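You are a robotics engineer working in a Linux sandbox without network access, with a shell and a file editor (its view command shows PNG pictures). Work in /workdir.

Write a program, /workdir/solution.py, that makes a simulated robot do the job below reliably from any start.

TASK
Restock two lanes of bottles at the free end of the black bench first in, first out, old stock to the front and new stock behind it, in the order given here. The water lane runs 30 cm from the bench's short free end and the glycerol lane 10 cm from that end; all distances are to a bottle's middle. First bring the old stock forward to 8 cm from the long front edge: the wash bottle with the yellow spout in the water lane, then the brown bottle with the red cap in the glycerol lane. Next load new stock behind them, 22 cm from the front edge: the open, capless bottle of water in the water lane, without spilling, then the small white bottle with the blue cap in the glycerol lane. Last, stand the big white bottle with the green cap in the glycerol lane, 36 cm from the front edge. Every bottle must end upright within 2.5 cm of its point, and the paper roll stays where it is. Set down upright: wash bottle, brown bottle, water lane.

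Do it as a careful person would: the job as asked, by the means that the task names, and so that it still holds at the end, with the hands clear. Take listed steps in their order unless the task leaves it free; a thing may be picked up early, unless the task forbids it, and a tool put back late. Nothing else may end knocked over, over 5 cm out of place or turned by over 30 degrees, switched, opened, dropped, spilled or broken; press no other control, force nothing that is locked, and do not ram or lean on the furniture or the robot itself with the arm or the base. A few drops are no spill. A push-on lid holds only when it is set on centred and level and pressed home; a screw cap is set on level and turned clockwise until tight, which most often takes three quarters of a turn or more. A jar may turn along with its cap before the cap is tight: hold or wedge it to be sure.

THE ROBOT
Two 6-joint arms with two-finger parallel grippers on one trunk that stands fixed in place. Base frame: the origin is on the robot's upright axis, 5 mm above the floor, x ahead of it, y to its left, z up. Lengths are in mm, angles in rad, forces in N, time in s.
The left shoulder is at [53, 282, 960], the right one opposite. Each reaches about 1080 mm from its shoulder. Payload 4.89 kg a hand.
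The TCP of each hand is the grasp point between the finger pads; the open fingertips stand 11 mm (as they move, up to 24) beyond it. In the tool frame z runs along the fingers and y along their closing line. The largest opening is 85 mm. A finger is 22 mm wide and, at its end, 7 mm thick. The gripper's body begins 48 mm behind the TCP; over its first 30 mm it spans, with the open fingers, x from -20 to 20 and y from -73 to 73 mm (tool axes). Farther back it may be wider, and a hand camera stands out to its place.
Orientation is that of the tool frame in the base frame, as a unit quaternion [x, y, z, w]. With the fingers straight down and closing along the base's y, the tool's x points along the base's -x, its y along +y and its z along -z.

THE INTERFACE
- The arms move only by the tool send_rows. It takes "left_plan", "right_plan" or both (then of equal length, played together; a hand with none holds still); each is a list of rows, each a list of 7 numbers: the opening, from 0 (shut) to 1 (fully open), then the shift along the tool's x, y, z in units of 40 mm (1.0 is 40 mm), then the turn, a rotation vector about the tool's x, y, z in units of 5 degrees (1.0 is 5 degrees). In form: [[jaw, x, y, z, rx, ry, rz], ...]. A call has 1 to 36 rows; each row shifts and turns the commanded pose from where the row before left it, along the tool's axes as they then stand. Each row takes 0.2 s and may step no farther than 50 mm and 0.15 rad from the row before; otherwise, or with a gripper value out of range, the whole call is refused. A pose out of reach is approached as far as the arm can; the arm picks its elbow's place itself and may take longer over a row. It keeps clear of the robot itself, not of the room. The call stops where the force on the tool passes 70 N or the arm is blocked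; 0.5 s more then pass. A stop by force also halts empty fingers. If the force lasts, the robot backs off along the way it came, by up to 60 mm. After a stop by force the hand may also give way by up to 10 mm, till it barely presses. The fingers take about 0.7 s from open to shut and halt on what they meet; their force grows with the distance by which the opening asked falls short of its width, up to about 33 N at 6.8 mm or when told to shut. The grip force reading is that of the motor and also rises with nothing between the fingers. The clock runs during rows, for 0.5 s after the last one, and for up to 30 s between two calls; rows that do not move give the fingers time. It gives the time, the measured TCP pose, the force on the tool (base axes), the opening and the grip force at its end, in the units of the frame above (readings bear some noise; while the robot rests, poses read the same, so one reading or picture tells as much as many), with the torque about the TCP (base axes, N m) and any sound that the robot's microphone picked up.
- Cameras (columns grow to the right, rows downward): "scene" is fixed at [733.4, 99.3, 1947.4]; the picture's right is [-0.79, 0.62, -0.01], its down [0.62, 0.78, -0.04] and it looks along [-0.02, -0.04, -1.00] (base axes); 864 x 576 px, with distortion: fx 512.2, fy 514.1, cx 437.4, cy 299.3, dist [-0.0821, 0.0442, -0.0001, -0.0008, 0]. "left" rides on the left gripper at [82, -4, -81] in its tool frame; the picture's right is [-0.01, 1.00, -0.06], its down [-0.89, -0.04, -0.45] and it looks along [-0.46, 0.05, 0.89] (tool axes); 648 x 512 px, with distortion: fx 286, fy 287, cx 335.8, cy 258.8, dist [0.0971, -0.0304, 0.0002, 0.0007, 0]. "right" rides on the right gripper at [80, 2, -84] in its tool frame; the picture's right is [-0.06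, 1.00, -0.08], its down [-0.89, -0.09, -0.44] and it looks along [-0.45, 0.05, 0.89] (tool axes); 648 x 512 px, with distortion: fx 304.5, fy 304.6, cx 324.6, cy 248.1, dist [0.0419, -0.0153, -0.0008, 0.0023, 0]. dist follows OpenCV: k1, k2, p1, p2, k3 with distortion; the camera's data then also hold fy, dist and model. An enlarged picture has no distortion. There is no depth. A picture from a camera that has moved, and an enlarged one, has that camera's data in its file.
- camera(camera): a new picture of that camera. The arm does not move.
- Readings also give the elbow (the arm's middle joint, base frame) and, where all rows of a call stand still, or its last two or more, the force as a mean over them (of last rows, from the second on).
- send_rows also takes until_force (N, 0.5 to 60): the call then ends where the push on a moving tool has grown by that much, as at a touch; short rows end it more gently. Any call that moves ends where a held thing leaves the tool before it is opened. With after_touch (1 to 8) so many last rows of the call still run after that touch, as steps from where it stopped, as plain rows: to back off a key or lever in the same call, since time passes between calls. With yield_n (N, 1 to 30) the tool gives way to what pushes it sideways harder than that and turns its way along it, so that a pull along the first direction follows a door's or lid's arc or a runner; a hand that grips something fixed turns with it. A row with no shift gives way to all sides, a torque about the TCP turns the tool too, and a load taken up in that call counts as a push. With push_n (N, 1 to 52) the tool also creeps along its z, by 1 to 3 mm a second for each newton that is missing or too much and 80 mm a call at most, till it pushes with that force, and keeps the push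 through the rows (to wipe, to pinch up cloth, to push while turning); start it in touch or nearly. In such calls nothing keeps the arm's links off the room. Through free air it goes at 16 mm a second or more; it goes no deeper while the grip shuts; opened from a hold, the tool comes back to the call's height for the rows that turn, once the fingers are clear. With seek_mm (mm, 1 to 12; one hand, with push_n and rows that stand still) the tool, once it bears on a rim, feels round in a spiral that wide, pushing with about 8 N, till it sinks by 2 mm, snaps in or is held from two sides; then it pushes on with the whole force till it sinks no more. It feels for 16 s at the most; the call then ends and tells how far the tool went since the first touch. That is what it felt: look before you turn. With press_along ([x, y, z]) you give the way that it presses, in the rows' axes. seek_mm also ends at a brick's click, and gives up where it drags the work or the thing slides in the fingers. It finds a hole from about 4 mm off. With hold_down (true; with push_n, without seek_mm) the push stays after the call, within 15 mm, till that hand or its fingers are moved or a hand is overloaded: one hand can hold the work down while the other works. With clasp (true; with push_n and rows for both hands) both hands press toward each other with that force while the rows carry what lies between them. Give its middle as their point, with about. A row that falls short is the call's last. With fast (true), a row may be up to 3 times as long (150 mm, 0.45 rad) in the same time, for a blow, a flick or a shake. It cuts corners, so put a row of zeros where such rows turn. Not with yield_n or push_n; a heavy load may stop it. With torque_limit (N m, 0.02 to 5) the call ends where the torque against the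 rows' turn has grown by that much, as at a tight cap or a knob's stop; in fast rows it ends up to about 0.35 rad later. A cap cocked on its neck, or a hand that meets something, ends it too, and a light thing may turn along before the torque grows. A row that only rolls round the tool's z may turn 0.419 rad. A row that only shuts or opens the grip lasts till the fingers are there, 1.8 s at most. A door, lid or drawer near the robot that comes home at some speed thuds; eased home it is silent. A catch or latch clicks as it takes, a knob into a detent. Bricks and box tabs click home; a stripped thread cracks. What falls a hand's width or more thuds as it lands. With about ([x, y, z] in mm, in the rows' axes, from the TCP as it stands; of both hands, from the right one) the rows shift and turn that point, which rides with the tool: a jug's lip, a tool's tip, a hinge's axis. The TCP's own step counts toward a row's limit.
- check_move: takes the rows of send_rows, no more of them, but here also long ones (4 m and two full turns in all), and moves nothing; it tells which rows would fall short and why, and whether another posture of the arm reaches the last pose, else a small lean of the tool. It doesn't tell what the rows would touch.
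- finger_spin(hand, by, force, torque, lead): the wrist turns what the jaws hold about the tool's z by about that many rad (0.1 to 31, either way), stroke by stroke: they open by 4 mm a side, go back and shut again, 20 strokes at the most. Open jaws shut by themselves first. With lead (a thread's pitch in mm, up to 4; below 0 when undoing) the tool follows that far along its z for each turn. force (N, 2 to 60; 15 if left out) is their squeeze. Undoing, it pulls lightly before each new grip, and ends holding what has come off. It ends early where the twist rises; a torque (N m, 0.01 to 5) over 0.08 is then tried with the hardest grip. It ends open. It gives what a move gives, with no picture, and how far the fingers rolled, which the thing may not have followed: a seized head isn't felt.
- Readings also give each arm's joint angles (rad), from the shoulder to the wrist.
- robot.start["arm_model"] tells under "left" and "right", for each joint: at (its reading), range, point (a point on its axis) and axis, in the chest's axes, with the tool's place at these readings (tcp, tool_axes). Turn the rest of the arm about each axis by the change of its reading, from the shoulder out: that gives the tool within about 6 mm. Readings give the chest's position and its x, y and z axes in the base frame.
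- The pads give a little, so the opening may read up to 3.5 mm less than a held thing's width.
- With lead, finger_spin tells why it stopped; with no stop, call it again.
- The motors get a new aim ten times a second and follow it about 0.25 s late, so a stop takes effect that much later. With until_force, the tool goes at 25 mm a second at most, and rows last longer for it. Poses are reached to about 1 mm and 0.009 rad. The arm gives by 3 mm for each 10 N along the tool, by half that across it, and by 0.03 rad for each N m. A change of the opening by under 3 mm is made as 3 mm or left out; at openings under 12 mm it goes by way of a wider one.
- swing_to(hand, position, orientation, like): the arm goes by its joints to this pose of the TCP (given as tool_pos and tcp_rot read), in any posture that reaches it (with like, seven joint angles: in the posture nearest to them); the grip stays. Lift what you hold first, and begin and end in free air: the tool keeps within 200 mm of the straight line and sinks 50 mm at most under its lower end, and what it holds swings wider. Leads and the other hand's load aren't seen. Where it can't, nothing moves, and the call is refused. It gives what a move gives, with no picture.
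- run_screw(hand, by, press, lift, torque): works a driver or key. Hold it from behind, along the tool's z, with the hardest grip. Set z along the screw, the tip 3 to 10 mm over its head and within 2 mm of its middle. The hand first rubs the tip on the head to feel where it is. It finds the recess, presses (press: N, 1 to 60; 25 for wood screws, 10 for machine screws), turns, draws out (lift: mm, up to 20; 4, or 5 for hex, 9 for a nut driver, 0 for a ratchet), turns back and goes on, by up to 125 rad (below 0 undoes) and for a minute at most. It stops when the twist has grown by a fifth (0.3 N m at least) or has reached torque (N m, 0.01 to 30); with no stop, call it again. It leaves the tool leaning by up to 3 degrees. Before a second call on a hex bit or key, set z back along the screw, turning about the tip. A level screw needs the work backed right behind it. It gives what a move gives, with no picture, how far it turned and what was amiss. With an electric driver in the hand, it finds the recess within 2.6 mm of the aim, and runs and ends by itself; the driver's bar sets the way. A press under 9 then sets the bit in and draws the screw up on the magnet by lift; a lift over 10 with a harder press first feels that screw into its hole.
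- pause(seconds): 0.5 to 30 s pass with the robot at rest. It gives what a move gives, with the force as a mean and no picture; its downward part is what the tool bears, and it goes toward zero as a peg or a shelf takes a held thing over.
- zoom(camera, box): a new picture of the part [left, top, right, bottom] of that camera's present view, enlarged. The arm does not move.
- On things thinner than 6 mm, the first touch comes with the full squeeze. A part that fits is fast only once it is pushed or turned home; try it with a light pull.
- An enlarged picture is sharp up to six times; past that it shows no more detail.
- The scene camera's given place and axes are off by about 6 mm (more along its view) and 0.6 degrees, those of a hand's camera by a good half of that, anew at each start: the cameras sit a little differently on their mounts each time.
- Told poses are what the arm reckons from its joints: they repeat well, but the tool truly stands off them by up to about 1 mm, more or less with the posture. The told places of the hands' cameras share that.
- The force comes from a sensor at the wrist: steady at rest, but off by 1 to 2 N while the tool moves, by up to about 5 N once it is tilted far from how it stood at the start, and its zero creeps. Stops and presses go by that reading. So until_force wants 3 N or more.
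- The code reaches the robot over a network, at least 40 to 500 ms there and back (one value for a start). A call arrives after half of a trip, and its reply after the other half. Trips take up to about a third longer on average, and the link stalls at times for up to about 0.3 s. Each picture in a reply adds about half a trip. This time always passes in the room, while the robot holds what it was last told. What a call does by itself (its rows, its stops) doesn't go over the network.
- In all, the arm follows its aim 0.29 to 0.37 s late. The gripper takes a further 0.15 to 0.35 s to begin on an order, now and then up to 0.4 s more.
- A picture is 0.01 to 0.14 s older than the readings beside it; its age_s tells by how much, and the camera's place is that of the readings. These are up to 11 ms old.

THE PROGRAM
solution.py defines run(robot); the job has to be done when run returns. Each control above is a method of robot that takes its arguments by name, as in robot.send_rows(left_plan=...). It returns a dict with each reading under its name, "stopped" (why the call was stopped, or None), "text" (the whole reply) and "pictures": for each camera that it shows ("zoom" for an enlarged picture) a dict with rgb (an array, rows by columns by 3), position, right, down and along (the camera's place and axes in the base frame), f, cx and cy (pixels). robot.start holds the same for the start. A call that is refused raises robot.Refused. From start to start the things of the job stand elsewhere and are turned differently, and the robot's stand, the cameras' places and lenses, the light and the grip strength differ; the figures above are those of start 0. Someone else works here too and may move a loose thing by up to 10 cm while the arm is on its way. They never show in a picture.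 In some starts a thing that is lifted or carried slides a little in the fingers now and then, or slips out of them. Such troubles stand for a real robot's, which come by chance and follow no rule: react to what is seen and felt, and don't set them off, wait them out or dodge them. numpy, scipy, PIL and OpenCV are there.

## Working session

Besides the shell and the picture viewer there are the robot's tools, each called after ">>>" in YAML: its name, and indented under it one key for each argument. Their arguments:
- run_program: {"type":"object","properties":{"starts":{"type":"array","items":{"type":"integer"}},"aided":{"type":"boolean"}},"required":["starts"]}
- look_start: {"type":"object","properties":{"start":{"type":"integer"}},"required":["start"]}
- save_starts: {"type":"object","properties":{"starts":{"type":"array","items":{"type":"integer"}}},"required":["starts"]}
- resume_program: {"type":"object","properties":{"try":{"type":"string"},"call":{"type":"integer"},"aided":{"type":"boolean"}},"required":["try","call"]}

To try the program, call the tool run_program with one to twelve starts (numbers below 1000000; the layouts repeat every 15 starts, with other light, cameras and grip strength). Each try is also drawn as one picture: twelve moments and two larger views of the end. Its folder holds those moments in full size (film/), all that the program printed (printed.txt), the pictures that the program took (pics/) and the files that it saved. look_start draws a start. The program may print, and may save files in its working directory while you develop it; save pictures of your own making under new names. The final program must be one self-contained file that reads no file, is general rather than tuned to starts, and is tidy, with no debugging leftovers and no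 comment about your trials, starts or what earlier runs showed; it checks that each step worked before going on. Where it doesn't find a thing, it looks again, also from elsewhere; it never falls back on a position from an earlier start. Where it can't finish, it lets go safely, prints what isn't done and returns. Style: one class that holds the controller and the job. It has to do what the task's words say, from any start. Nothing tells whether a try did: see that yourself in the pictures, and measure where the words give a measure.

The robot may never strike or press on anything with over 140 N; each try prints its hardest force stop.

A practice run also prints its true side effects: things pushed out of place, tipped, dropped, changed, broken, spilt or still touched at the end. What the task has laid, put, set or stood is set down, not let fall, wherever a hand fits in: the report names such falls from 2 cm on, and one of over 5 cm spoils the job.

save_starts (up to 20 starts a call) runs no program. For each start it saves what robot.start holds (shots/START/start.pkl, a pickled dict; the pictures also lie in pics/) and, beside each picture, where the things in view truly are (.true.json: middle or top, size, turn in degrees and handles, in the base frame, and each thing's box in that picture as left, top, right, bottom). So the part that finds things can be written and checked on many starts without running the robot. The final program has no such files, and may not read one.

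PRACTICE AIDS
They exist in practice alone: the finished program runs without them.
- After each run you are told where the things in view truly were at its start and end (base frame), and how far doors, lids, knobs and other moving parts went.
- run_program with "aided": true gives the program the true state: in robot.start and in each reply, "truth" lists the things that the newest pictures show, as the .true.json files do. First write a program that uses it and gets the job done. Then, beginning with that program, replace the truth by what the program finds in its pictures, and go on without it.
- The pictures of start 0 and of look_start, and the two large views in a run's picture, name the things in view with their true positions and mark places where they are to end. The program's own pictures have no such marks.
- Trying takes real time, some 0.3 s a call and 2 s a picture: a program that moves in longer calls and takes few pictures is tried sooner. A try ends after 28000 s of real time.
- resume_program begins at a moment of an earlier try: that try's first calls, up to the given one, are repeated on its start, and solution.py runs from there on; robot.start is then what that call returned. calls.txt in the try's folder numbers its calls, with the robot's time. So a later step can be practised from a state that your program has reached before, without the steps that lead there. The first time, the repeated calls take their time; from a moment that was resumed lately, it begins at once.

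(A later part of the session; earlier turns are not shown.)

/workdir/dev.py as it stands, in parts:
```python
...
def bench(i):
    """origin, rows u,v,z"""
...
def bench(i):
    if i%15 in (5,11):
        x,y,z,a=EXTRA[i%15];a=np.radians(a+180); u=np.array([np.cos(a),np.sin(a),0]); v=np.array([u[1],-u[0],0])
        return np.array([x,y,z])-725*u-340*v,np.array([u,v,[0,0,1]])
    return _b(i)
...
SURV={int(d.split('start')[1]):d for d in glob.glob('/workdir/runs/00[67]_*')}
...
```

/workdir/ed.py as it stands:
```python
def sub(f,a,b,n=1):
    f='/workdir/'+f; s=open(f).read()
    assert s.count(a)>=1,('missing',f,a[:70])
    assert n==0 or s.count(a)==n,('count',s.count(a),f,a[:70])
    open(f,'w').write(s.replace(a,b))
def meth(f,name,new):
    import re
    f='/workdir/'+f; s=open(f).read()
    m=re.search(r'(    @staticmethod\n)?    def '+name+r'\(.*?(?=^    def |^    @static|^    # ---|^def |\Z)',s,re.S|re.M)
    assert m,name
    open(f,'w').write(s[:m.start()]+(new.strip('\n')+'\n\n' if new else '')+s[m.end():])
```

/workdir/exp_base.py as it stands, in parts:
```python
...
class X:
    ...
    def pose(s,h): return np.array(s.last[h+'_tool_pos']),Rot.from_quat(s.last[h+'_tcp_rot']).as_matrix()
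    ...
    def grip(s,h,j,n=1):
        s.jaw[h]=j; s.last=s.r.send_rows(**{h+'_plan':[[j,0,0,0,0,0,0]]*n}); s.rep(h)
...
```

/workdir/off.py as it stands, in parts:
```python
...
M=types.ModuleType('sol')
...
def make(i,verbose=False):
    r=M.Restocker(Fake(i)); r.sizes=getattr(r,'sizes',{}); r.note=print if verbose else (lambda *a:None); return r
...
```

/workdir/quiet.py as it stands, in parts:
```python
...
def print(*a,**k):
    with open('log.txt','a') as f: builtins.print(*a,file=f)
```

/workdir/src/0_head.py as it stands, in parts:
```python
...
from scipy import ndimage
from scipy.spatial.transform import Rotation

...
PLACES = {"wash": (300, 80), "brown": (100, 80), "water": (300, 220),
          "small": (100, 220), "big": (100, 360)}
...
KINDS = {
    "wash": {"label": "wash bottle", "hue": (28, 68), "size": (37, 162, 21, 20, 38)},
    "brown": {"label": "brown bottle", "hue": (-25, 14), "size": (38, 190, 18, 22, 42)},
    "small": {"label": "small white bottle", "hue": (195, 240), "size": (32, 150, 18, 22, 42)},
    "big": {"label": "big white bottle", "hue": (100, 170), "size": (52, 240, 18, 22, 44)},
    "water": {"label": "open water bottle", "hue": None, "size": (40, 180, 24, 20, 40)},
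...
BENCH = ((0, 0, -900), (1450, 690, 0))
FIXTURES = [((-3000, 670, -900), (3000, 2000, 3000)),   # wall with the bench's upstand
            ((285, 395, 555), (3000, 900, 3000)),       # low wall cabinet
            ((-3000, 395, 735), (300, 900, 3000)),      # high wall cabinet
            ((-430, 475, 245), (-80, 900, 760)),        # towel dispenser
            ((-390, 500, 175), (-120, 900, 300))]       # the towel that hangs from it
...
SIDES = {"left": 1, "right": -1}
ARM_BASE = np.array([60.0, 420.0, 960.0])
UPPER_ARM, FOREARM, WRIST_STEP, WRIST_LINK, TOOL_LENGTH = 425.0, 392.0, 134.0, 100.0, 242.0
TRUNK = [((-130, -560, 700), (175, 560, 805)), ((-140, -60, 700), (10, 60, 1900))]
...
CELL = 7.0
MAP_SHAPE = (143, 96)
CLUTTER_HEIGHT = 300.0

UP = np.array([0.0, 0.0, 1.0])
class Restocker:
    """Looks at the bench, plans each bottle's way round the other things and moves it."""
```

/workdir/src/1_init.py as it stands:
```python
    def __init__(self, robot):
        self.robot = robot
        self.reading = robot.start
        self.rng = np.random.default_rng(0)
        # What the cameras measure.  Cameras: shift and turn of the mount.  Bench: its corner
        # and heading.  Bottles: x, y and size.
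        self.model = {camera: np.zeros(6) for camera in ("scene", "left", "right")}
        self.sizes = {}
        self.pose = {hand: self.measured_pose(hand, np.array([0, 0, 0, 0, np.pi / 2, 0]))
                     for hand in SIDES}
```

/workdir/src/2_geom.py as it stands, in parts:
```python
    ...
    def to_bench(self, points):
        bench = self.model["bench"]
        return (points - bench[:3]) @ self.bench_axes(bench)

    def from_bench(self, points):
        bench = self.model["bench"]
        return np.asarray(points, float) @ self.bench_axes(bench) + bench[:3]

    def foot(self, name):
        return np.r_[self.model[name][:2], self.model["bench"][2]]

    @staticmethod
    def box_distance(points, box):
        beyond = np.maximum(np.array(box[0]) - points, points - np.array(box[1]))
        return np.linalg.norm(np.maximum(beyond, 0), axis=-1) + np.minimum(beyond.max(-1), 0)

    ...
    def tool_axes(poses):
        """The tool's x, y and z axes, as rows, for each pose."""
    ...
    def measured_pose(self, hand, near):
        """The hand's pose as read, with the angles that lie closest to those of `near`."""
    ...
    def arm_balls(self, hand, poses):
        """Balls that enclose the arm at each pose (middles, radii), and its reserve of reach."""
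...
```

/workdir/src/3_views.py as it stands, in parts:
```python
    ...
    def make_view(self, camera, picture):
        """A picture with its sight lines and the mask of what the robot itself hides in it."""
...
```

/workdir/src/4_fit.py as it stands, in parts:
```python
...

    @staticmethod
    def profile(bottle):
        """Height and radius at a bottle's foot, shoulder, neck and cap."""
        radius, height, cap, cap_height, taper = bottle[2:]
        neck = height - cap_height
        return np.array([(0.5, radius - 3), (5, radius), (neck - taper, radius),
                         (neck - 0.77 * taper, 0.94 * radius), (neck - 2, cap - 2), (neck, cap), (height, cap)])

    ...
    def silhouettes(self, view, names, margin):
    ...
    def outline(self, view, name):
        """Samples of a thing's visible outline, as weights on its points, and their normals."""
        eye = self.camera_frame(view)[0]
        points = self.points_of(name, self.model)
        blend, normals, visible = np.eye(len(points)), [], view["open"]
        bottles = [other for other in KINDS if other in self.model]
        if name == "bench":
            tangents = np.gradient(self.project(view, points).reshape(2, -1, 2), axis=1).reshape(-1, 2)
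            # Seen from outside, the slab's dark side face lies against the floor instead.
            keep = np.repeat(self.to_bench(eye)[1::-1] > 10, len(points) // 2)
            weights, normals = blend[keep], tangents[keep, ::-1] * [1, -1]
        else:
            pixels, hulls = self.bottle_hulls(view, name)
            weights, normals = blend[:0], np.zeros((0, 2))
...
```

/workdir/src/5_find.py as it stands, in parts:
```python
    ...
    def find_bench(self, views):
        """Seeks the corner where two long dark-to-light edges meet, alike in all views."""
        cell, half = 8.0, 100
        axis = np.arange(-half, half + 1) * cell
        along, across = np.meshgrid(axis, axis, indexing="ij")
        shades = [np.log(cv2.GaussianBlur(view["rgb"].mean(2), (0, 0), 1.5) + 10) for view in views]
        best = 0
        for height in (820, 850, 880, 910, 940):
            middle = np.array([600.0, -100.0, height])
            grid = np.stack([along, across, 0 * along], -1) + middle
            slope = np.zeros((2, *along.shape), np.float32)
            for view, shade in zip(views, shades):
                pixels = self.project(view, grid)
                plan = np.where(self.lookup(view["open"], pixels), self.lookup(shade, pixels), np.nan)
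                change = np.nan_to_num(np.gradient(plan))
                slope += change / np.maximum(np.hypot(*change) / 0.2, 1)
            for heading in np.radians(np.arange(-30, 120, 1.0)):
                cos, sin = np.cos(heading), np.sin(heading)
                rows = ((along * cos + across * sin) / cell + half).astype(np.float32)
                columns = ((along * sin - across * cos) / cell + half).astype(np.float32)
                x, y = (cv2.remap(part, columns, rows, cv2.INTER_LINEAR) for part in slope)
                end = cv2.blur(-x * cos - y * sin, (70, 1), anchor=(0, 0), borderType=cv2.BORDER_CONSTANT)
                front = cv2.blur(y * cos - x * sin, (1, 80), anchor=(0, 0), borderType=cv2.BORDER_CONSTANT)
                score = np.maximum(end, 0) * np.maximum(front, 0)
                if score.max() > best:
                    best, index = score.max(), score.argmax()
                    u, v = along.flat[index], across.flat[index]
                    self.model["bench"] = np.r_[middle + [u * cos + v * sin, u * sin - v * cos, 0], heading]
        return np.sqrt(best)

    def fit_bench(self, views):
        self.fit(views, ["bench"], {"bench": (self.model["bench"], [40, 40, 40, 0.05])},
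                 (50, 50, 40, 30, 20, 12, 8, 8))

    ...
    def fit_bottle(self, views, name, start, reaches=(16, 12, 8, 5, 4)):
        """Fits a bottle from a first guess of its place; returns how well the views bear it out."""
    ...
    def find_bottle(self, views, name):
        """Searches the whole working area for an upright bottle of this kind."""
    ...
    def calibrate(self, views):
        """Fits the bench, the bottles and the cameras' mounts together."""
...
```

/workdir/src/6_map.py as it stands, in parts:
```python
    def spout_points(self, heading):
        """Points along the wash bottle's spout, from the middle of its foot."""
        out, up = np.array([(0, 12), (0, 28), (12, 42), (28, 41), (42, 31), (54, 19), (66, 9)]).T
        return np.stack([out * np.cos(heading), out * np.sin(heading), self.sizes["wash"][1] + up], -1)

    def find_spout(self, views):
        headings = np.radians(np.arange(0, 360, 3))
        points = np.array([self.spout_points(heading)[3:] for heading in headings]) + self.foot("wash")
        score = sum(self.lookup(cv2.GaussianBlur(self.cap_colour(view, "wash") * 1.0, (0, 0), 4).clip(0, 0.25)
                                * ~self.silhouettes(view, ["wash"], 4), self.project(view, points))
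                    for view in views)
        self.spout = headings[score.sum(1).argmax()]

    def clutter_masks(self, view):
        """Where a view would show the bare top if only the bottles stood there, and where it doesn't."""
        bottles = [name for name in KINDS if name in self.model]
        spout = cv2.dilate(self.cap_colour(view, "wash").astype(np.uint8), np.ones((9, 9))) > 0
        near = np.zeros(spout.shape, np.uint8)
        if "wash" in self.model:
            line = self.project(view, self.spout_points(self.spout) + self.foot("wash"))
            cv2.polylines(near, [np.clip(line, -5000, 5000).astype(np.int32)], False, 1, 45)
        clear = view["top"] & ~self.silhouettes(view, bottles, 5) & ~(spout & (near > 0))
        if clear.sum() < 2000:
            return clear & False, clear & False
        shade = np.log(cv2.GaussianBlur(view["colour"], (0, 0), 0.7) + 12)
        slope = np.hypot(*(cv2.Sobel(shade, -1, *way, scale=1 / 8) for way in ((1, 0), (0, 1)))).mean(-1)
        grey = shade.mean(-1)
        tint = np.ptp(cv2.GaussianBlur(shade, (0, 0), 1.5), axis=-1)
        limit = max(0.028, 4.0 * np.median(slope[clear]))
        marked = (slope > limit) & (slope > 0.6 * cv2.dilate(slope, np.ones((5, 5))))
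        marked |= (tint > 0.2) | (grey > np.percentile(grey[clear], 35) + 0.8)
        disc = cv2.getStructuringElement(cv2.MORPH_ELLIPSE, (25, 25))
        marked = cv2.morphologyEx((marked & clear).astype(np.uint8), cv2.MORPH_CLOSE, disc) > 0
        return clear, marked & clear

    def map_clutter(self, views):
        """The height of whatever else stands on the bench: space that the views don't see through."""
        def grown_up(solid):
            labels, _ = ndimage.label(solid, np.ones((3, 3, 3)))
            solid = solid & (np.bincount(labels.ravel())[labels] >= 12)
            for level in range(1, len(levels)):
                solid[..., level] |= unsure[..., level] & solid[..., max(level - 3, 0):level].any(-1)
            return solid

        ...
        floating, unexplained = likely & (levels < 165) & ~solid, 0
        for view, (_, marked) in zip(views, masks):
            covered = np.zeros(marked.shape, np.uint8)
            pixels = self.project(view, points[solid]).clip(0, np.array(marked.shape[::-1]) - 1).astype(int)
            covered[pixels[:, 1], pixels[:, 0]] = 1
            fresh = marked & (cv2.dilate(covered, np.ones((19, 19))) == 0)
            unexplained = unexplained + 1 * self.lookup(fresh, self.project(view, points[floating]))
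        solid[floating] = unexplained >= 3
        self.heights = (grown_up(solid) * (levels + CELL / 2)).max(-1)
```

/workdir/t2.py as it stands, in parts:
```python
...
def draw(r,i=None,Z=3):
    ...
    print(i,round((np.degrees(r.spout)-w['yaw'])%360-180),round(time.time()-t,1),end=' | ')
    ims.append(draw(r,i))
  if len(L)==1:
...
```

View /tmp/m.png

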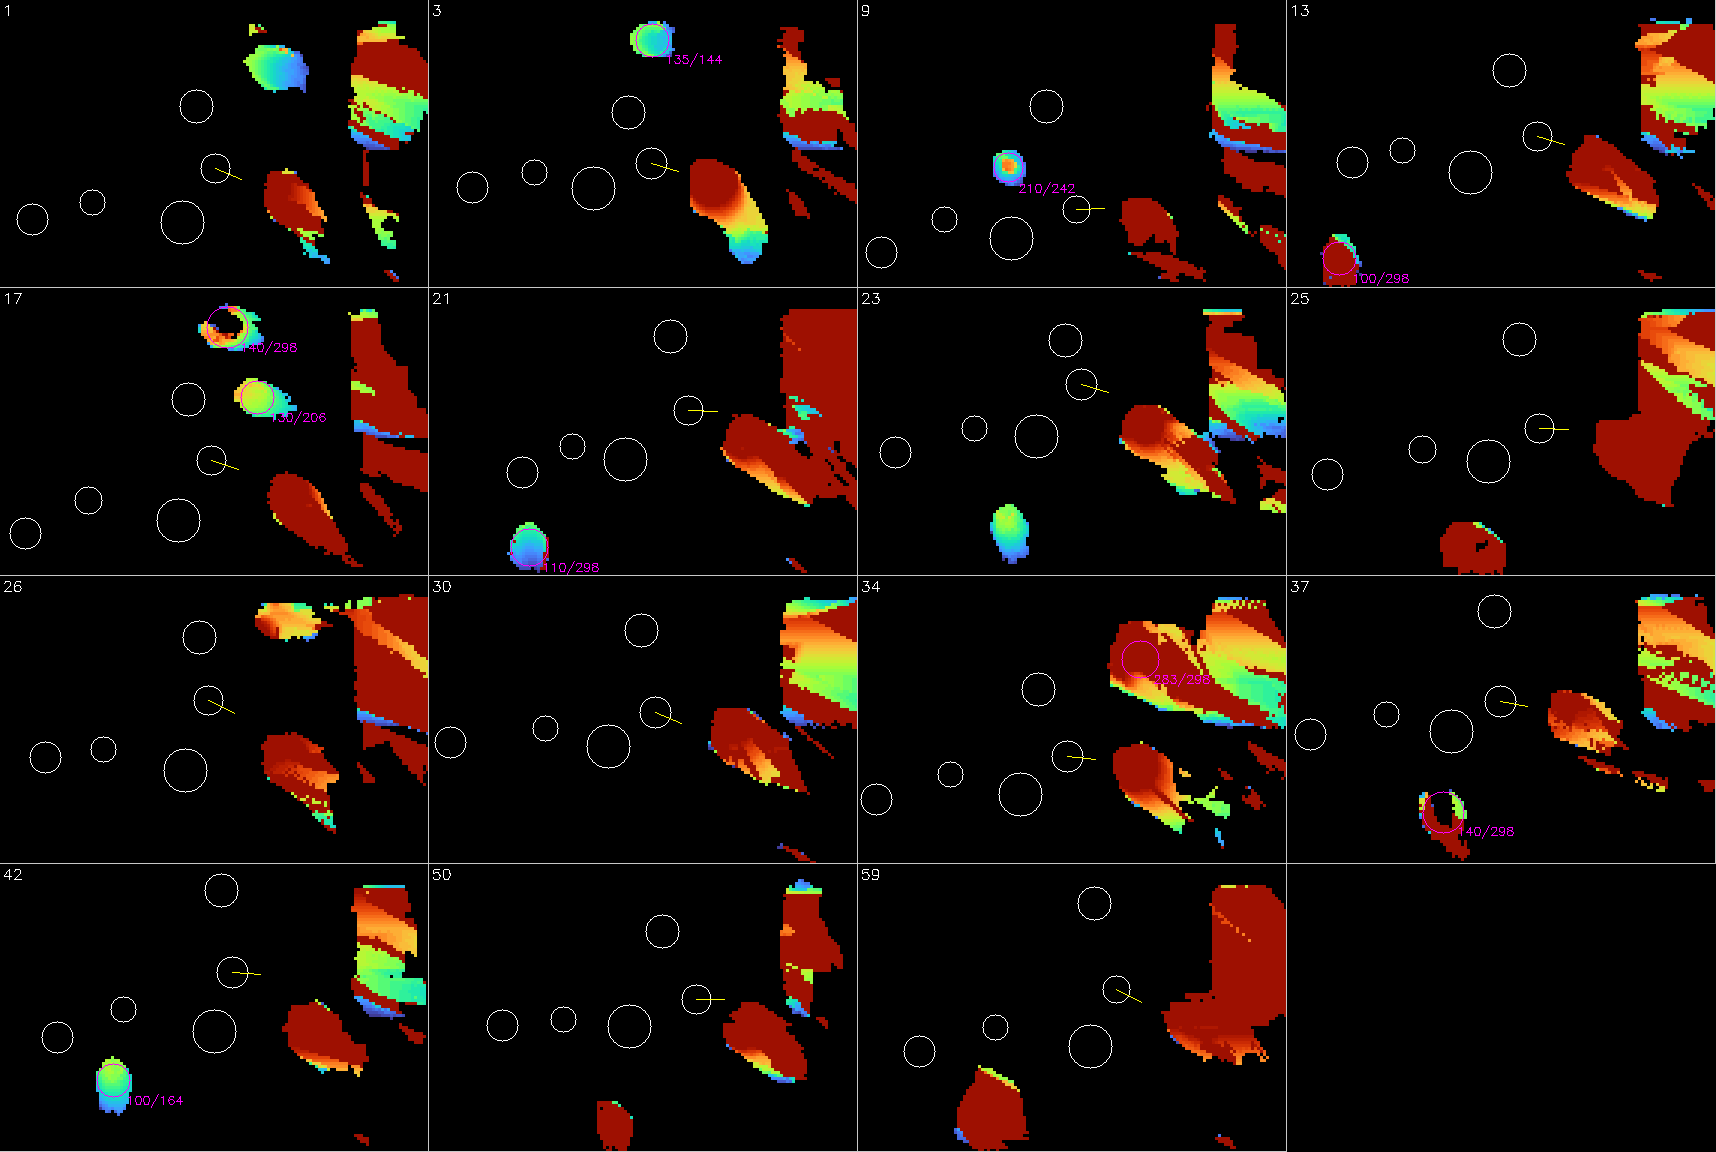

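```bash
cd /workdir && cat > src/7_plan.py <<'E'
    # ------------------------------------------------------------------ planning

    def set_clutter(self, heights):
        """Turns a height map into the distance from the clutter at each cell of the space above."""
        free = np.arange(0, CLUTTER_HEIGHT + MAP_RIM * CELL, CELL) >= np.pad(heights, MAP_RIM)[..., None]
        self.heights, self.field = heights, CELL * (ndimage.distance_transform_edt(free) - 0.5)

    def bottle_balls(self, name):
        """Balls (x, y, z, radius) that enclose a bottle where it stands."""
        heights, radii = self.profile(self.model[name]).T
        levels = np.linspace(15, heights[-1] - 9, 14)
        balls = np.c_[levels[:, None] * UP, np.interp(levels + 4, heights, radii) + 2]
        if name == "wash":
            spout = self.spout_points(self.spout)
            balls = np.r_[balls, np.c_[spout, np.full(len(spout), 9)]]
        return balls + np.r_[self.foot(name), 0]

    @staticmethod
    def ball_distance(points, balls):
        distances = cdist(balls[:, :3], points.reshape(-1, 3)) - balls[:, 3:]
        return distances.min(0).reshape(points.shape[:-1])

    def clearance(self, hand, poses, without=None, load=None):
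        """The least room round the arm at each pose, and round its load (balls in the tool frame)."""
        middles, radii, reserve = self.arm_balls(hand, poses)
        local = self.to_bench(middles)
        idle = OTHER[hand]
        rooms = [self.box_distance(local, box) for box in [BENCH] + FIXTURES]
        rooms += [self.box_distance(middles, box) for box in TRUNK]
        rooms += [self.ball_distance(middles, np.c_[self.arm_balls(idle, self.pose[idle])[:2]][::2]) - 40]
        room = np.minimum((np.minimum.reduce(rooms) - radii).min(-1), 2 * reserve)
        if load is not None:
            middles = np.concatenate([middles, poses[..., None, :3] + load[:, :3] @ self.tool_axes(poses)], -2)
            radii, local = np.r_[radii, load[:, 3]], self.to_bench(middles)
            # A carried bottle stays over the top.
            room = np.minimum(room, 2 * (local[..., -len(load), :2].min(-1) - 15))
        low = local[..., 2] < CLUTTER_HEIGHT + MAP_RIM * CELL
        rooms = [ndimage.map_coordinates(self.field, (local[low] / CELL + [MAP_RIM, MAP_RIM, 0]).T,
                                         order=1, mode="nearest")]
        rooms += [self.ball_distance(middles[low], self.bottle_balls(name))
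                  for name in self.bottles() if name != without]
        things = np.full(low.shape, np.inf)
        things[low] = np.minimum.reduce(rooms)
        return np.minimum(room, (things - radii).min(-1))

    @staticmethod
    def risk(room):
        return np.exp(-np.maximum(room, 0) / 8) + (np.minimum(room, 0) / 4 - 0.5) ** 2 - 0.25

    def route(self, hand, start, end, name=None, load=None):
        """Breeds a smooth path with room to spare: an empty hand keeps high, a bottle low.

        Returns its poses, its cost and its least clearance.
        """
        def judged(knots):
            paths = weights @ knots
            risks = self.risk(self.clearance(hand, paths, name, load))
            steps = np.linalg.norm(np.gradient(paths, axis=1) * POSE_SCALE, axis=-1) / 400
            if load is None:
                height = np.maximum(self.model["bench"][2] + CLUTTER_HEIGHT + 30 - paths[..., 2], 0) / 300
            else:
                lift = np.maximum(paths[..., 2] - start[2], 0)
                height = np.interp(lift, (0, 28, 45, 300), (0, 0.25, 1.0, 1.3))
            return risks.max(1) + 2 * risks.mean(1) + (steps * (height + 2 * steps)).sum(1)

        count = 8
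        spline = BSpline(np.r_[0, 0, np.linspace(0, 1, count - 1), 1, 1], np.eye(count), 2)
        weights = spline(np.linspace(0, 1, 40))
        inner = np.r_[0, np.ones(count - 2), 0][:, None]
        spread = inner * ([90, 90, 50, 0.4, 0.25, 0] if load is None else [90, 90, 20, 0.4, 0, 0])
        straight = np.linspace(start, end, count)
        arch = np.r_[[start], np.linspace(start, end, count - 2), [end]]
        rises = (20, 60, 120, 200, 280)
        families = [straight[None], np.array([arch + inner * [0, 0, rise, 0, 0, 0] for rise in rises])]
        best = (np.inf, straight)
        for knots in families:
            costs = judged(knots)
            for generation in range(24):
                if min(costs.min(), best[0]) < 0.12 + 0.03 * generation or best[0] < 0.7:
                    break
                brood = 60 if generation else 200
                noise = ndimage.gaussian_filter1d(self.rng.normal(size=(brood, count, 6)), 0.8, axis=1)
                noise *= self.rng.random((brood, 1, 6)) < 0.6
                noise *= np.exp(self.rng.uniform(-min(generation / 3, 3), 0.6, (brood, 1, 1)))
                young = knots[self.rng.integers(len(knots), size=brood)] + noise * spread
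                young[..., 2] = np.maximum(young[..., 2], min(start[2], end[2]))
                knots, costs = np.r_[knots, young], np.r_[costs, judged(young)]
                fittest = np.argsort(costs)[:max(16 - generation, 3)]
                knots, costs = knots[fittest], costs[fittest]
            if costs.min() < best[0]:
                best = (costs.min(), knots[costs.argmin()])
        path = spline(np.linspace(0, 1, 200)) @ best[1]
        return path, best[0], self.clearance(hand, path, name, load).min()

    def grasp_poses(self, name, foot, yaws, pitch):
        """Poses in which the fingertips lie along the whole height of a bottle's cap or neck."""
        poses = np.zeros((len(yaws), 6))
        poses[:, 3], poses[:, 4] = yaws, pitch
        ahead = np.c_[np.cos(yaws), np.sin(yaws), 0 * yaws]
        corner = foot + (self.sizes[name][1] - GRIP_DEPTH) * UP - 13 * (pitch - np.pi / 4) * ahead
        poses[:, :3] = corner - FINGER_CORNER @ self.tool_axes(poses)
        return poses

    @staticmethod
    def backed_off(poses, share=1.0):
        """Poses on the straight way by which the open hand comes down to a grasp and leaves it."""
        yaw = poses[..., 3]
        away = np.stack([-45 * np.cos(yaw), -45 * np.sin(yaw), 90 + 0 * yaw, *[0 * yaw] * 3], -1)
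        return poses + share * away

    def plan_move(self, name, goal):
        """Chooses hand, grasp and path for taking a bottle to a goal; None if there is no room."""
        grips = []
        for hand, side in SIDES.items():
            for pitch in np.radians((20, 27, 35, 43, 52, 62, 72, 82)):
                ends, cost = [], 0.04 * abs(pitch - 1.1)
                for foot in (self.foot(name), goal):
                    offset, turns = foot - ARM_BASE * [1, side, 1], np.radians(np.arange(-80, 81, 4))
                    grasps = self.grasp_poses(name, foot, np.arctan2(offset[1], offset[0]) + turns, pitch)
                    ways = np.array([self.backed_off(grasps, share) for share in np.linspace(0, 1, 7)])
                    room = self.clearance(hand, np.r_[ways, [grasps + LIFT]], name).min(0)
                    if ends:
                        turns = np.hypot(turns, grasps[:, 3] - ends[0][3])
                    else:
                        middles, radii, _ = self.arm_balls(hand, ways)
                        own = (self.ball_distance(middles, self.bottle_balls(name)) - radii).min((0, 2))
                        room = np.minimum(room, 3 * own + 6)
                    costs = self.risk(room) + 0.05 * turns ** 2
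                    ends.append(grasps[costs.argmin()])
                    cost += costs.min()
                grips.append((cost, hand, *ends))
        best = None
        for cost, hand, grasp, release in sorted(grips, key=lambda grip: grip[0])[:6]:
            if cost > 1.2 or (best and best["cost"] < cost + 0.4):
                break
            load = self.bottle_balls(name)
            load[:, :3] = (load[:, :3] - grasp[:3]) @ self.tool_axes(grasp).T
            path, path_cost, room = self.route(hand, grasp + LIFT, release + LIFT, name, load)
            if room > 0 and (best is None or cost + path_cost < best["cost"]):
                best = {"cost": cost + path_cost, "hand": hand, "grasp": grasp, "path": path, "room": room}
        return best

E
python3 - <<'E'
from ed import *
sub('src/0_head.py','from scipy.spatial.transform','from scipy.interpolate import BSpline\nfrom scipy.spatial.distance import cdist\nfrom scipy.spatial.transform')
sub('src/0_head.py','''ARM_BASE =''','''OTHER = {"left": "right", "right": "left"}
ARM_BASE =''')
sub('src/0_head.py','''CLUTTER_HEIGHT = 300.0
''','''MAP_RIM = 16
CLUTTER_HEIGHT = 300.0

# Handling.  The fingertips' lowest corner (tool frame) goes GRIP_DEPTH below a bottle's top,
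# and the bottle travels just clear of the bench, so that it never has far to fall.
FINGER_CORNER = np.array([11.0, 0.0, 22.0])
GRIP_DEPTH = 21.0
LIFT = np.array([0, 0, 15.0, 0, 0, 0])
REST = {"left": np.array([380, 450, 1260, 0, np.pi / 2, 0]), "right": np.array([380, -400, 1260, 0, np.pi / 2, 0])}
POSE_SCALE = np.array([1, 1, 1, 150, 150, 60])
''')
sub('src/2_geom.py','''    def foot(self, name):''','''    def bottles(self):
        return [name for name in KINDS if name in self.model]

    def foot(self, name):''')
meth('src/2_geom.py','box_distance','''
    @staticmethod
    def box_distance(points, box):
        beyond = [np.maximum(low - part, part - high) for part, low, high in zip(np.moveaxis(points, -1, 0), *box)]
        return np.sqrt(sum(np.maximum(part, 0) ** 2 for part in beyond)) + np.minimum(np.maximum.reduce(beyond), 0)
''')
sub('src/6_map.py',"        self.heights = (grown_up(solid) * (levels + CELL / 2)).max(-1)","        self.set_clutter(ndimage.grey_closing((grown_up(solid) * (levels + CELL / 2)).max(-1), 7))")
sub('src/6_map.py',"""        bottles = [name for name in KINDS if name in self.model]
""","")
sub('src/6_map.py',"self.silhouettes(view, bottles, 5)","self.silhouettes(view, self.bottles(), 5)")
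sub('src/4_fit.py',"[other for other in KINDS if other in self.model]","self.bottles()")
sub('src/5_find.py',"[name for name in KINDS if name in self.model]","self.bottles()")
sub('t2.py',"    ims.append(draw(r,i))","    ims.append(draw(r,i));pickle.dump((r.heights,r.spout),open(f'/tmp/map{i}.pkl','wb'))")
E
cat > t3.py <<'E'
from off import *
from t2 import draw
def world(i):
    r=make(i);r.model,r.sizes=pickle.load(open(f'/tmp/model{i}.pkl','rb'));h,r.spout=pickle.load(open(f'/tmp/map{i}.pkl','rb'));r.set_clutter(h);r.pose=dict(M.REST);return r
if __name__=='__main__':
  ims=[]
  for i in [int(a) for a in sys.argv[1:]] or sorted(SURV):
    r=world(i);im=draw(r,i);print(i,end=': ')
    for k,pl in M.PLACES.items():
        t=time.time();g=r.from_bench([*pl,0]);p=r.plan_move(k,g)
        if p is None: print(k,'NONE',end=' | ');r.model[k][:2]=g[:2];continue
        h=p['hand'];P=p['path'];a=r.route(h,M.REST[h],r.backed_off(p['grasp']))
        r.model[k][:2]=g[:2]
        if k=='wash': r.spout+=P[-1,3]-P[0,3]
        b=r.route(h,r.backed_off(P[-1]-M.LIFT),M.REST[h])
        print(f"{h[0]}{np.degrees(P[0,4]):.0f} c{p['cost']:.2f} r{p['room']:.0f}/{a[2]:.0f}/{b[2]:.0f} z{np.ptp(P[:,2]):.0f} {time.time()-t:.0f}s",end=' | ',flush=True)
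        Q=r.to_bench(P[:,:3]+M.FINGER_CORNER@r.tool_axes(P))[:,:2]/M.CELL*3;W=r.to_bench(P[:,:3]-60*r.tool_axes(P)[:,2])[:,:2]/M.CELL*3
        cv2.polylines(im,[Q.astype(np.int32)],False,(0,255,0) if h=='left' else (255,160,0))
        for q,w in zip(Q[::22],W[::22]): cv2.line(im,tuple(q.astype(int).tolist()),tuple(w.astype(int).tolist()),(120,120,120))
    print();ims.append(im)
  ims=(ims+[ims[0]*0]*3)[:min(16,(len(ims)+3)//4*4)]
  Image.fromarray(np.vstack([np.hstack(ims[k:k+4]) for k in range(0,len(ims),4)])).save('/tmp/m.png')
E
python3 t2.py; echo; time timeout 500 python3 t3.py
```

```text
1 -1 2.6 | 3 -2 2.4 | 9 -5 2.4 | 13 1 2.2 | 17 -6 2.4 | 21 -1 2.3 | 23 -2 2.2 | 25 -5 2.3 | 26 -2 2.3 | 30 0 2.3 | 34 -10 2.2 | 37 -1 2.3 | 42 -3 2.4 | 50 -5 2.3 | 59 0 2.3 | 
1: r62 c0.24 r24/63/69 z0 1s | r62 c0.17 r37/36/24 z0 1s | r62 c0.02 r60/84/84 z0 0s | r82 c0.08 r51/46/40 z0 0s | r43 c0.15 r43/46/43 z8 1s | 
3: l43 c0.97 r7/53/59 z25 16s | l52 c0.06 r50/90/90 z0 1s | r62 c0.02 r58/84/84 z0 1s | r62 c0.03 r46/66/71 z0 0s | r52 c0.04 r51/47/91 z0 0s | 
9: r27 c1.47 r4/17/64 z29 12s | r20 c0.20 r37/40/65 z0 0s | r62 c0.02 r61/84/84 z0 1s | r62 c0.09 r42/50/62 z0 0s | r52 c0.13 r24/35/91 z0 1s | 
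13: l62 c0.29 r19/67/68 z13 1s | l62 c0.04 r45/90/90 z0 1s | r62 c0.08 r28/64/82 z0 1s | r62 c0.06 r36/40/77 z0 0s | r62 c0.05 r51/49/88 z0 0s | 
17: r52 c0.17 r35/53/71 z0 1s | r20 c0.20 r41/44/70 z0 0s | r62 c0.02 r59/84/84 z0 1s | r62 c0.09 r44/47/62 z0 0s | r43 c0.09 r46/38/91 z0 1s | 
21: l62 c0.10 r27/64/64 z0 1s | l52 c0.06 r55/90/90 z0 1s | r62 c0.07 r44/48/84 z0 1s | r62 c0.06 r38/70/72 z0 1s | r62 c0.06 r51/47/90 z0 0s | 
23: l72 c0.25 r21/54/67 z15 1s | l62 c0.03 r107/87/90 z0 1s | l62 c0.25 r23/84/68 z25 1s | l82 c0.16 r24/46/70 z0 1s | r62 c0.07 r33/59/90 z0 0s | 
25: l52 c0.14 r27/58/62 z0 1s | l62 c0.05 r79/90/90 z0 1s | l62 c0.12 r26/84/81 z9 1s | r62 c0.07 r29/46/75 z0 1s | l43 c0.08 r43/90/90 z0 1s | 
26: r62 c0.13 r38/70/70 z0 1s | l52 c0.05 r62/89/90 z0 1s | r62 c0.07 r40/81/84 z0 1s | r62 c0.04 r47/62/72 z0 0s | r43 c0.06 r51/45/91 z0 0s | 
30: l62 c0.22 r23/61/61 z2 1s | l62 c0.04 r63/90/90 z0 1s | l62 c0.12 r28/84/75 z6 1s | r62 c0.06 r34/74/74 z0 1s | l62 c0.05 r51/90/90 z0 1s | 
34: r62 c0.34 r21/31/65 z7 1s | r52 c0.18 r36/33/91 z0 0s | r62 c0.02 r58/84/84 z0 1s | r62 c0.06 r45/62/61 z0 0s | r52 c0.06 r45/41/91 z0 1s | 
37: l62 c0.15 r24/58/61 z0 1s | r62 c0.04 r75/90/90 z0 0s | l62 c0.15 r32/84/83 z9 1s | r62 c0.04 r45/76/75 z0 0s | r62 c0.04 r43/59/90 z0 0s | 
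42: l62 c0.04 r49/62/62 z0 1s | r62 c0.05 r63/90/90 z0 0s | r62 c0.12 r30/84/84 z0 1s | r82 c0.13 r41/47/63 z7 1s | r52 c0.15 r30/46/91 z5 1s | 
50: l52 c0.31 r17/65/67 z1 1s | l62 c0.03 r68/90/90 z0 1s | l62 c0.12 r28/84/67 z0 1s | r62 c0.12 r24/57/75 z0 1s | l52 c0.07 r51/90/90 z0 1s | 
59: l62 c0.06 r42/67/67 z0 1s | l52 c0.05 r82/90/90 z0 1s | l62 c0.15 r24/84/68 z0 1s | r62 c0.12 r25/75/66 z0 1s | l35 c0.16 r27/90/90 z0 1s | 
real	1m17.500s
user	1m14.079s
sys	0m3.037s
```

View /tmp/m.png

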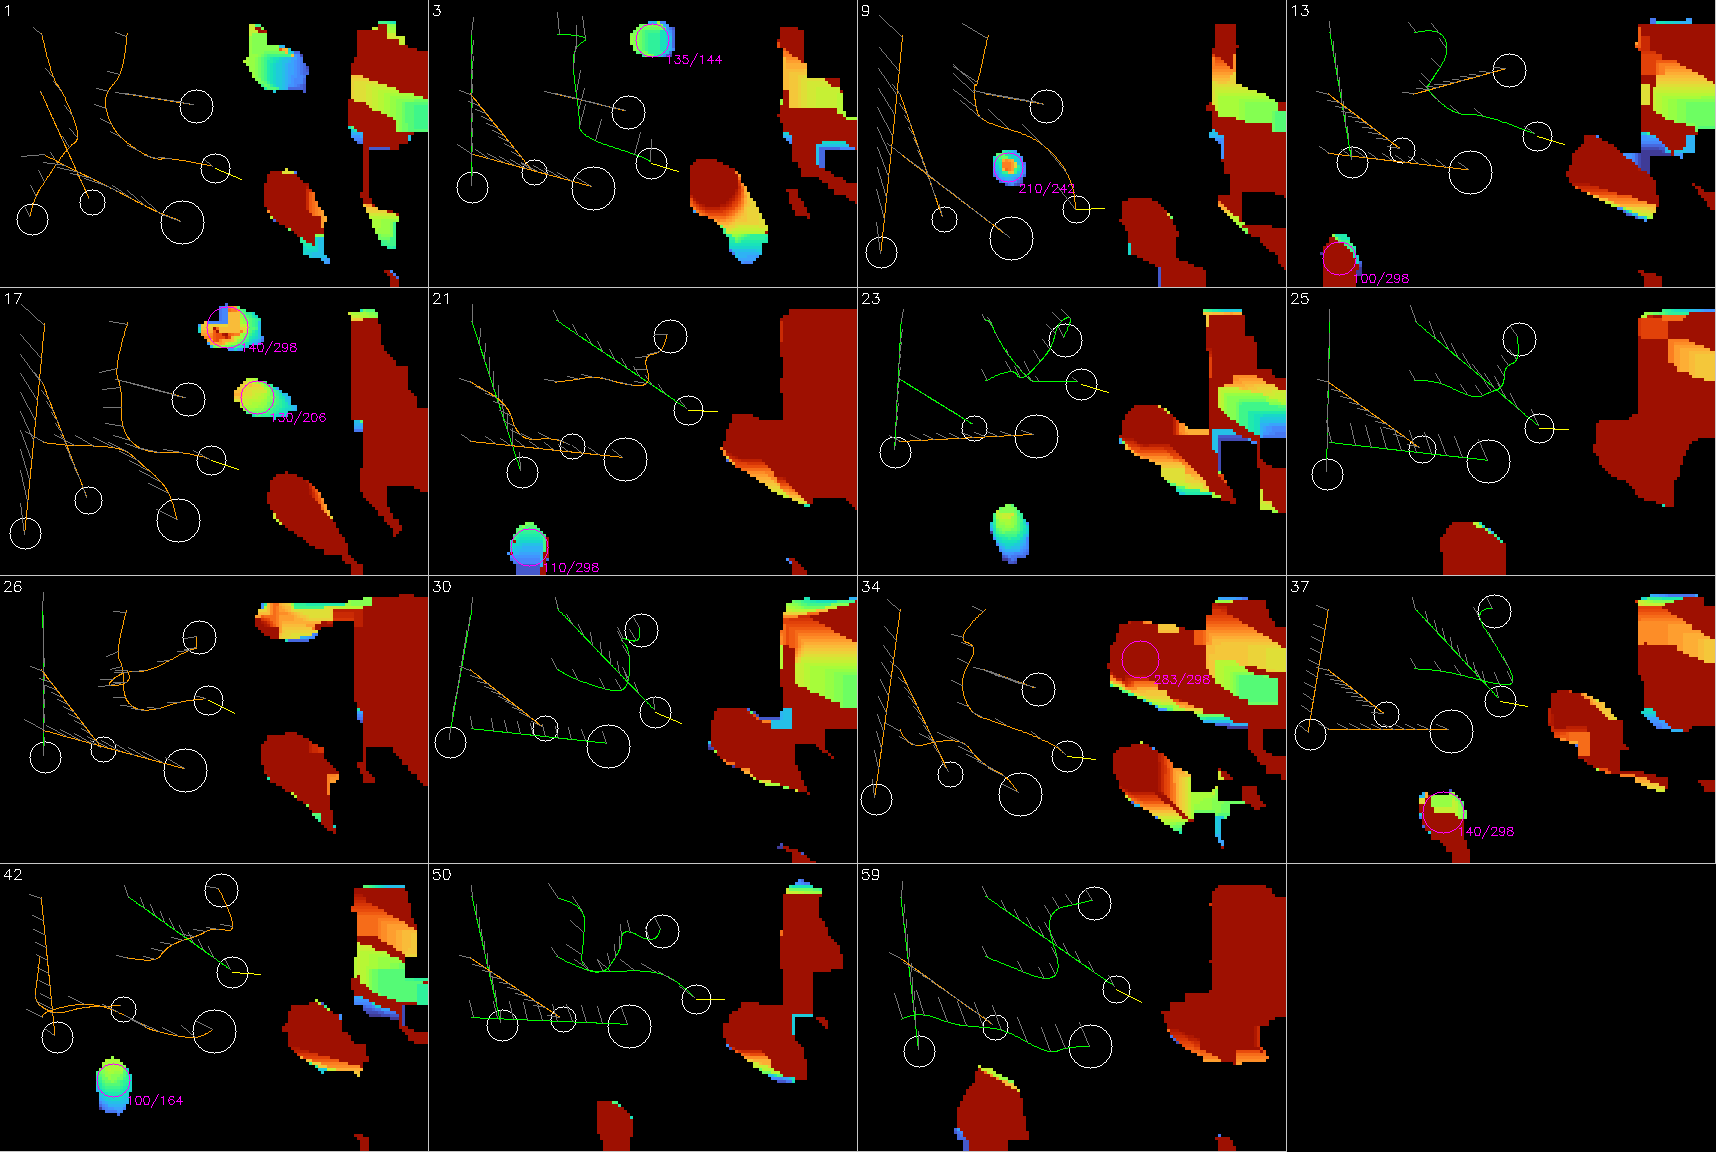

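```bash
cd /workdir && python3 - <<'E'
from ed import *
sub('src/7_plan.py','''            for generation in range(24):
                if min(costs.min(), best[0]) < 0.12 + 0.03 * generation or best[0] < 0.7:
                    break
''','''            for generation in range(32 if costs.min() > 0.1 else 0):
''')
sub('src/7_plan.py','''                best = (costs.min(), knots[costs.argmin()])
''','''                best = (costs.min(), knots[costs.argmin()])
            if best[0] < 0.7:
                break
''')
sub('src/7_plan.py','''        families = [straight[None], np.array([arch + inner * [0, 0, rise, 0, 0, 0] for rise in rises])]
''','''        arches = np.array([arch + inner * [0, 0, rise, 0, 0, 0] for rise in rises])
        families = [np.r_[[straight], arches]] if load is None else [straight[None], arches]
''')
sub('src/1_init.py','''        self.sizes = {}
''','''        self.sizes = {}
        self.spout = 0.0
        self.heights = self.field = None
        self.jaw = {hand: 1.0 for hand in SIDES}
''')
E
cat > src/8_move.py <<'E'
    # ------------------------------------------------------------------ moving

    def take_reading(self, reading, hand, poses):
        """Keeps a call's readings, and the hand's pose, which lies near one of `poses`."""
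        self.reading = reading
        axes = Rotation.from_quat(reading[hand + "_tcp_rot"]).as_matrix().T
        nearest = (self.tool_axes(poses) * axes).sum((1, 2))[::-1].argmax()
        self.pose[hand] = self.measured_pose(hand, poses[::-1][nearest])

    def follow(self, hand, path, step, **options):
        """Drives the hand along a path in rows of up to `step` mm; True if it got to the end."""
        path = np.vstack([self.pose[hand], path])
        moves = np.diff(path, axis=0)
        run = np.maximum(np.linalg.norm(moves[:, :3], axis=1), 330 * np.abs(moves[:, 3:]).sum(1))
        run = np.r_[0, np.cumsum(run + 1e-9)]
        time = np.linspace(0, 1, int(1.3 * run[-1] / step) + 2)[1:]
        eased = run[-1] * (time - 0.3 * np.sin(2 * np.pi * time) / (2 * np.pi))
        poses = np.stack([np.interp(eased, run, part) for part in path.T], -1)
        for part in np.array_split(poses, (len(poses) + 35) // 36):
            part = np.vstack([self.pose[hand], part])
            axes = self.tool_axes(part)
            axes[0] = Rotation.from_quat(self.reading[hand + "_tcp_rot"]).as_matrix().T
            shifts = np.einsum("kij,kj->ki", axes[:-1], np.diff(part[:, :3], axis=0)) / 40
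            turns = Rotation.from_matrix(axes[:-1] @ axes[1:].transpose(0, 2, 1)).as_rotvec() / np.radians(5)
            rows = np.c_[np.full(len(shifts), self.jaw[hand]), shifts, turns].tolist()
            self.take_reading(self.robot.send_rows(**{hand + "_plan": rows}, **options), hand, part)
            missed = np.abs((self.pose[hand] - part[-1]) * POSE_SCALE).max()
            if self.reading["stopped"] or missed > 8:
                self.note("STOP", hand, self.reading["stopped"], (self.pose[hand] - part[-1]).round(2), self.reading[hand + "_wrist_force"])
                return False
        return True

    def travel(self, hand, pose):
        """Takes the empty hand to a pose by a clear path."""
        if np.abs((self.pose[hand] - pose) * POSE_SCALE).max() < 8:
            return True
        path, _, room = self.route(hand, self.pose[hand], pose)
        return room > min(0, self.clearance(hand, path[:1])[0] - 3) and self.follow(hand, path, 40)

    def set_jaw(self, hand, opening):
        self.jaw[hand] = opening
        reading = self.robot.send_rows(**{hand + "_plan": [[opening, 0, 0, 0, 0, 0, 0]] * 2})
        self.take_reading(reading, hand, self.pose[hand][None])

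    def borne(self, hand):
        """The downward force on the resting hand."""
        self.take_reading(self.robot.pause(seconds=0.5), hand, self.pose[hand][None])
        return -self.reading[hand + "_wrist_force"][2]

    def rest(self):
        """Brings both hands to their places above and beside the work."""
        for _ in range(3):
            if all([self.travel(hand, REST[hand]) for hand in sorted(SIDES, key=lambda hand: self.pose[hand][2])]):
                return
        raise RuntimeError("a hand can't get back to its resting place")

    # ------------------------------------------------------------------ looking

    def look(self, *cameras):
        self.robot.pause(seconds=0.5)
        return [self.make_view(camera, self.robot.camera(camera=camera)["pictures"][camera]) for camera in cameras]

    def viewpoints(self):
        """Poses above all clutter from which the hand cameras see the work from many sides."""
        u, v = np.meshgrid(np.arange(-50, 700, 50), np.arange(-50, 550, 50))
        spots = np.c_[u.ravel(), v.ravel(), np.full(u.size, CLUTTER_HEIGHT + 55)]
        spots = self.from_bench(spots + np.r_[self.rng.uniform(-25, 25, 2), 0])
        middle = self.from_bench([330, 330, 0])
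        chosen = {hand: [] for hand in SIDES}
        for roll, pitch, count, width in ((0, 1.25, 10, 400), (2.75, 0.8, 6, 700)):
            poses, hands = [], []
            for hand, side in SIDES.items():
                out = (spots - ARM_BASE * [1, side, 1]) @ [1, 1j, 0]
                toward = (middle - spots) @ [1, 1j, 0] + 150 * out / np.abs(out)
                yaws = np.angle(out) + np.clip(np.angle(toward / out), -0.7, 0.7)
                offered = np.c_[spots, yaws, np.tile([pitch, ROLLSIGN * side * roll], (len(spots), 1))]
                poses += list(offered[self.clearance(hand, offered) > 20])
                hands += [hand] * (len(poses) - len(hands))
            if not poses:
                continue
            eyes = (np.array(poses)[:, :3] + [82, 0, -82] @ self.tool_axes(np.array(poses)) - middle)[:, :2]
            merit = np.exp(-(eyes ** 2).sum(1) / width ** 2)
            picks = [merit.argmax()]
            while len(picks) < count:
                picks.append((merit * cdist(eyes, eyes[picks]).min(1)).argmax())
            for pick in picks:
                chosen[hands[pick]].append(poses[pick])
        return chosen

    def tour(self):
        """Takes pictures of the bench from all the viewpoints."""
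        self.set_clutter(np.full(MAP_SHAPE, CLUTTER_HEIGHT))
        views = []
        for hand, poses in self.viewpoints().items():
            while poses:
                pose = poses.pop(np.linalg.norm((poses - self.pose[hand]) * [1, 1, 1, 200, 200, 300], axis=1).argmin())
                if self.travel(hand, pose):
                    views += self.look(hand)
            self.rest()
        return views + self.look("scene")

    def survey(self):
        """Finds the bottles and maps everything else on the bench."""
        self.rest()
        views = self.tour()
        if not self.sizes:
            self.fit_bench(views)
        for name in KINDS:
            self.model.pop(name, None)
        for names in ([name for name in KINDS if KINDS[name]["hue"]], KINDS):
            for name in names:
                if name not in self.model:
                    self.find_bottle(views, name)
            if set(self.bottles()) - set(self.sizes):
                self.calibrate(views)
        if "wash" in self.model:
            self.find_spout(views)
        self.map_clutter(views)
        self.note("survey", self.model["bench"], {n: (self.to_bench(self.foot(n))[:2].round(), round(self.support(views, n), 2)) for n in self.bottles()})

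    def as_expected(self, views, names):
        """Whether the named bottles stand where they are thought to, as far as the views show them."""
        for name in names:
            shown = sum(len(self.outline(view, name)[0]) for view in views)
            self.note("   check", name, shown, round(self.support(views, name), 2), [(len(self.outline(v, name)[0]), round(self.support([v], name), 2)) for v in views])
            if shown >= 30 and self.support(views, name) < 0.45:
                return False
        return True

E
cat > src/9_job.py <<'E'
    # ------------------------------------------------------------------ the job

    def in_place(self, name):
        return name in self.model and np.linalg.norm(self.to_bench(self.foot(name))[:2] - PLACES[name]) < 14

    def holds(self, hand, name):
        return abs(self.reading[hand + "_finger_gap"] - 2 * self.sizes[name][2]) < 8

    def carry(self, hand, name, path, empty):
        """Carries the gripped bottle along the path for as long as it hangs freely in the fingers."""
        if not (self.follow(hand, path[:1], 5) and self.holds(hand, name)):
            return
        weight = self.borne(hand) - empty
        length = np.linalg.norm(np.diff(path * POSE_SCALE, axis=0), axis=1).sum()
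        self.note("weight", weight, self.reading[hand + "_finger_gap"], self.reading[hand + "_torque"])
        for stretch in np.array_split(path, int(length / 80) + 1):
            if not (self.follow(hand, stretch, 14) and self.holds(hand, name)):
                return
            now = self.borne(hand) - empty
            self.note("  carry", round(now, 1), self.reading[hand + "_finger_gap"], self.reading[hand + "_wrist_force"], self.reading[hand + "_torque"])
            if now < 0.5 * weight:
                return

    def set_down(self, hand, name, level):
        """Lowers the bottle till the bench bears it; `level` is the hand's height when it took it."""
        if self.holds(hand, name):
            self.follow(hand, np.r_[self.pose[hand][:2], level - 7, self.pose[hand][3:]], 3, until_force=6)
            self.note("down", self.pose[hand][2] - level)

    def move_bottle(self, name, goal):
        """One go at taking a bottle to a goal; False if things turn out not to be as they were seen."""
        plan = self.plan_move(name, goal)
        if plan is None:
            self.note("no plan", name)
            return False
        hand, grasp = plan["hand"], plan["grasp"]
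        self.note("PLAN", name, hand, grasp.round(2), round(plan["cost"], 2), round(plan["room"]), np.ptp(plan["path"][:, 2]).round())
        if not self.travel(hand, self.backed_off(grasp)):
            return False
        if not self.as_expected(self.look("scene", OTHER[hand], hand), self.bottles()):
            return False
        done = self.follow(hand, grasp, 14) and self.as_expected(self.look(hand), [name])
        if done:
            empty = self.borne(hand)
            self.set_jaw(hand, 0.0)
            done = self.holds(hand, name)
        if done:
            taken = self.pose[hand]
            offset = self.tool_axes(taken) @ (self.foot(name) - taken[:3]) * [1, 0, 1]
            self.carry(hand, name, plan["path"], empty)
            self.set_down(hand, name, taken[2])
            self.model[name][:2] = (self.pose[hand][:3] + offset @ self.tool_axes(self.pose[hand]))[:2]
            if name == "wash":
                self.spout += self.pose[hand][3] - taken[3]
        self.set_jaw(hand, 1.0)
        self.follow(hand, self.backed_off(self.pose[hand]), 14)
        if not done:
            return False
        views = self.look(hand)
        self.rest()
        views += self.look("scene", *SIDES)
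        before = self.foot(name)
        support = self.fit_bottle(views, name, before)
        self.note("placed", name, round(support, 2), (self.foot(name) - before).round(1), self.to_bench(self.foot(name)).round(1))
        return support > 0.45 and self.as_expected(views, self.bottles())

    def locate_bench(self):
        """Raises the hands and finds the bench's corner roughly."""
        views = [self.make_view(camera, picture) for camera, picture in self.robot.start["pictures"].items()]
        for hand, pose in self.pose.items():
            self.follow(hand, np.r_[pose[:2], REST[hand][2], pose[3:]], 30)
        self.find_bench(views)
        self.set_clutter(np.full(MAP_SHAPE, CLUTTER_HEIGHT))

    def restock(self):
        self.locate_bench()
        sure = False
        for _ in range(14):
            if not sure:
                self.survey()
            waiting = [name for name in PLACES if not self.in_place(name)]
            if not waiting:
                return
            name = waiting[0]
            sure = name in self.model and self.move_bottle(name, self.from_bench([*PLACES[name], 0]))


def run(robot):
    Restocker(robot).restock()
E
cat > dbg.py <<'E'


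def _note(self, *a):
    with open('log.txt', 'a') as f: print(f"[{self.reading['clock']:.0f}]", *a, file=f)
Restocker.note = _note
np.set_printoptions(suppress=True, precision=2, linewidth=200, legacy='1.25')
_look = Restocker.look
def _look2(self, *c):
    import copy
    self.trace = getattr(self, 'trace', []) + [(c, copy.deepcopy((self.model, self.sizes, self.pose, self.spout)), self.heights)]
    return _look(self, *c)
Restocker.look = _look2
_restock = Restocker.restock
def _restock2(self):
    import pickle
    try: _restock(self)
    finally:
        pickle.dump(self.trace, open('trace.pkl', 'wb'))
        print('goals', {n: self.from_bench([*p, 0])[:2].round().astype(int).tolist() for n, p in PLACES.items()})
Restocker.restock = _restock2
E
sed -i 's/for height in (820, 850, 880, 910, 940)/for height in (865, 885, 905)/' src/5_find.py
cat > t4.py <<'E'
from t3 import *
for sg in (1,-1):
  M.ROLLSIGN=sg
  for i in (1,9,30):
    r=world(i);r.set_clutter(np.full(M.MAP_SHAPE,300.))
    c=r.viewpoints()
    print(sg,i,{h:[tuple(r.to_bench(p[:3])[:2].round().astype(int).tolist()) for p in c[h] if p[5]] for h in c})
E
python3 t4.py; python3 -c "import numpy,scipy;print(numpy.__version__,scipy.__version__)"
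```

```text
1 1 {'left': [(-43, -12)], 'right': [(357, 288), (607, -62), (307, -12), (557, 188), (207, 188)]}
1 9 {'left': [(307, 338), (57, 338)], 'right': [(-43, -12), (457, -62), (207, 88), (457, 138)]}
1 30 {'left': [(307, 338), (-43, 388), (157, 438)], 'right': [(-43, -12), (357, -62), (157, 138)]}
-1 1 {'left': [(7, -62), (457, -62), (307, 88)], 'right': [(307, 338), (107, 388), (357, 488)]}
-1 9 {'left': [(357, 338), (657, -62), (307, 38), (657, 238)], 'right': [(-43, 38), (7, 388)]}
-1 30 {'left': [(357, 338), (657, -62), (107, -62), (657, 288), (407, 88)], 'right': [(-43, 338)]}
2.3.5 1.16.1
```

```bash
cd /workdir && sed -i 's/ROLLSIGN \* side/-side/' src/8_move.py && cat > build.sh <<'E'
cd /workdir; cat src/*.py dbg.py > solution.py; python3 -m py_compile solution.py
E
sh build.sh
```

```text
(no output)
```

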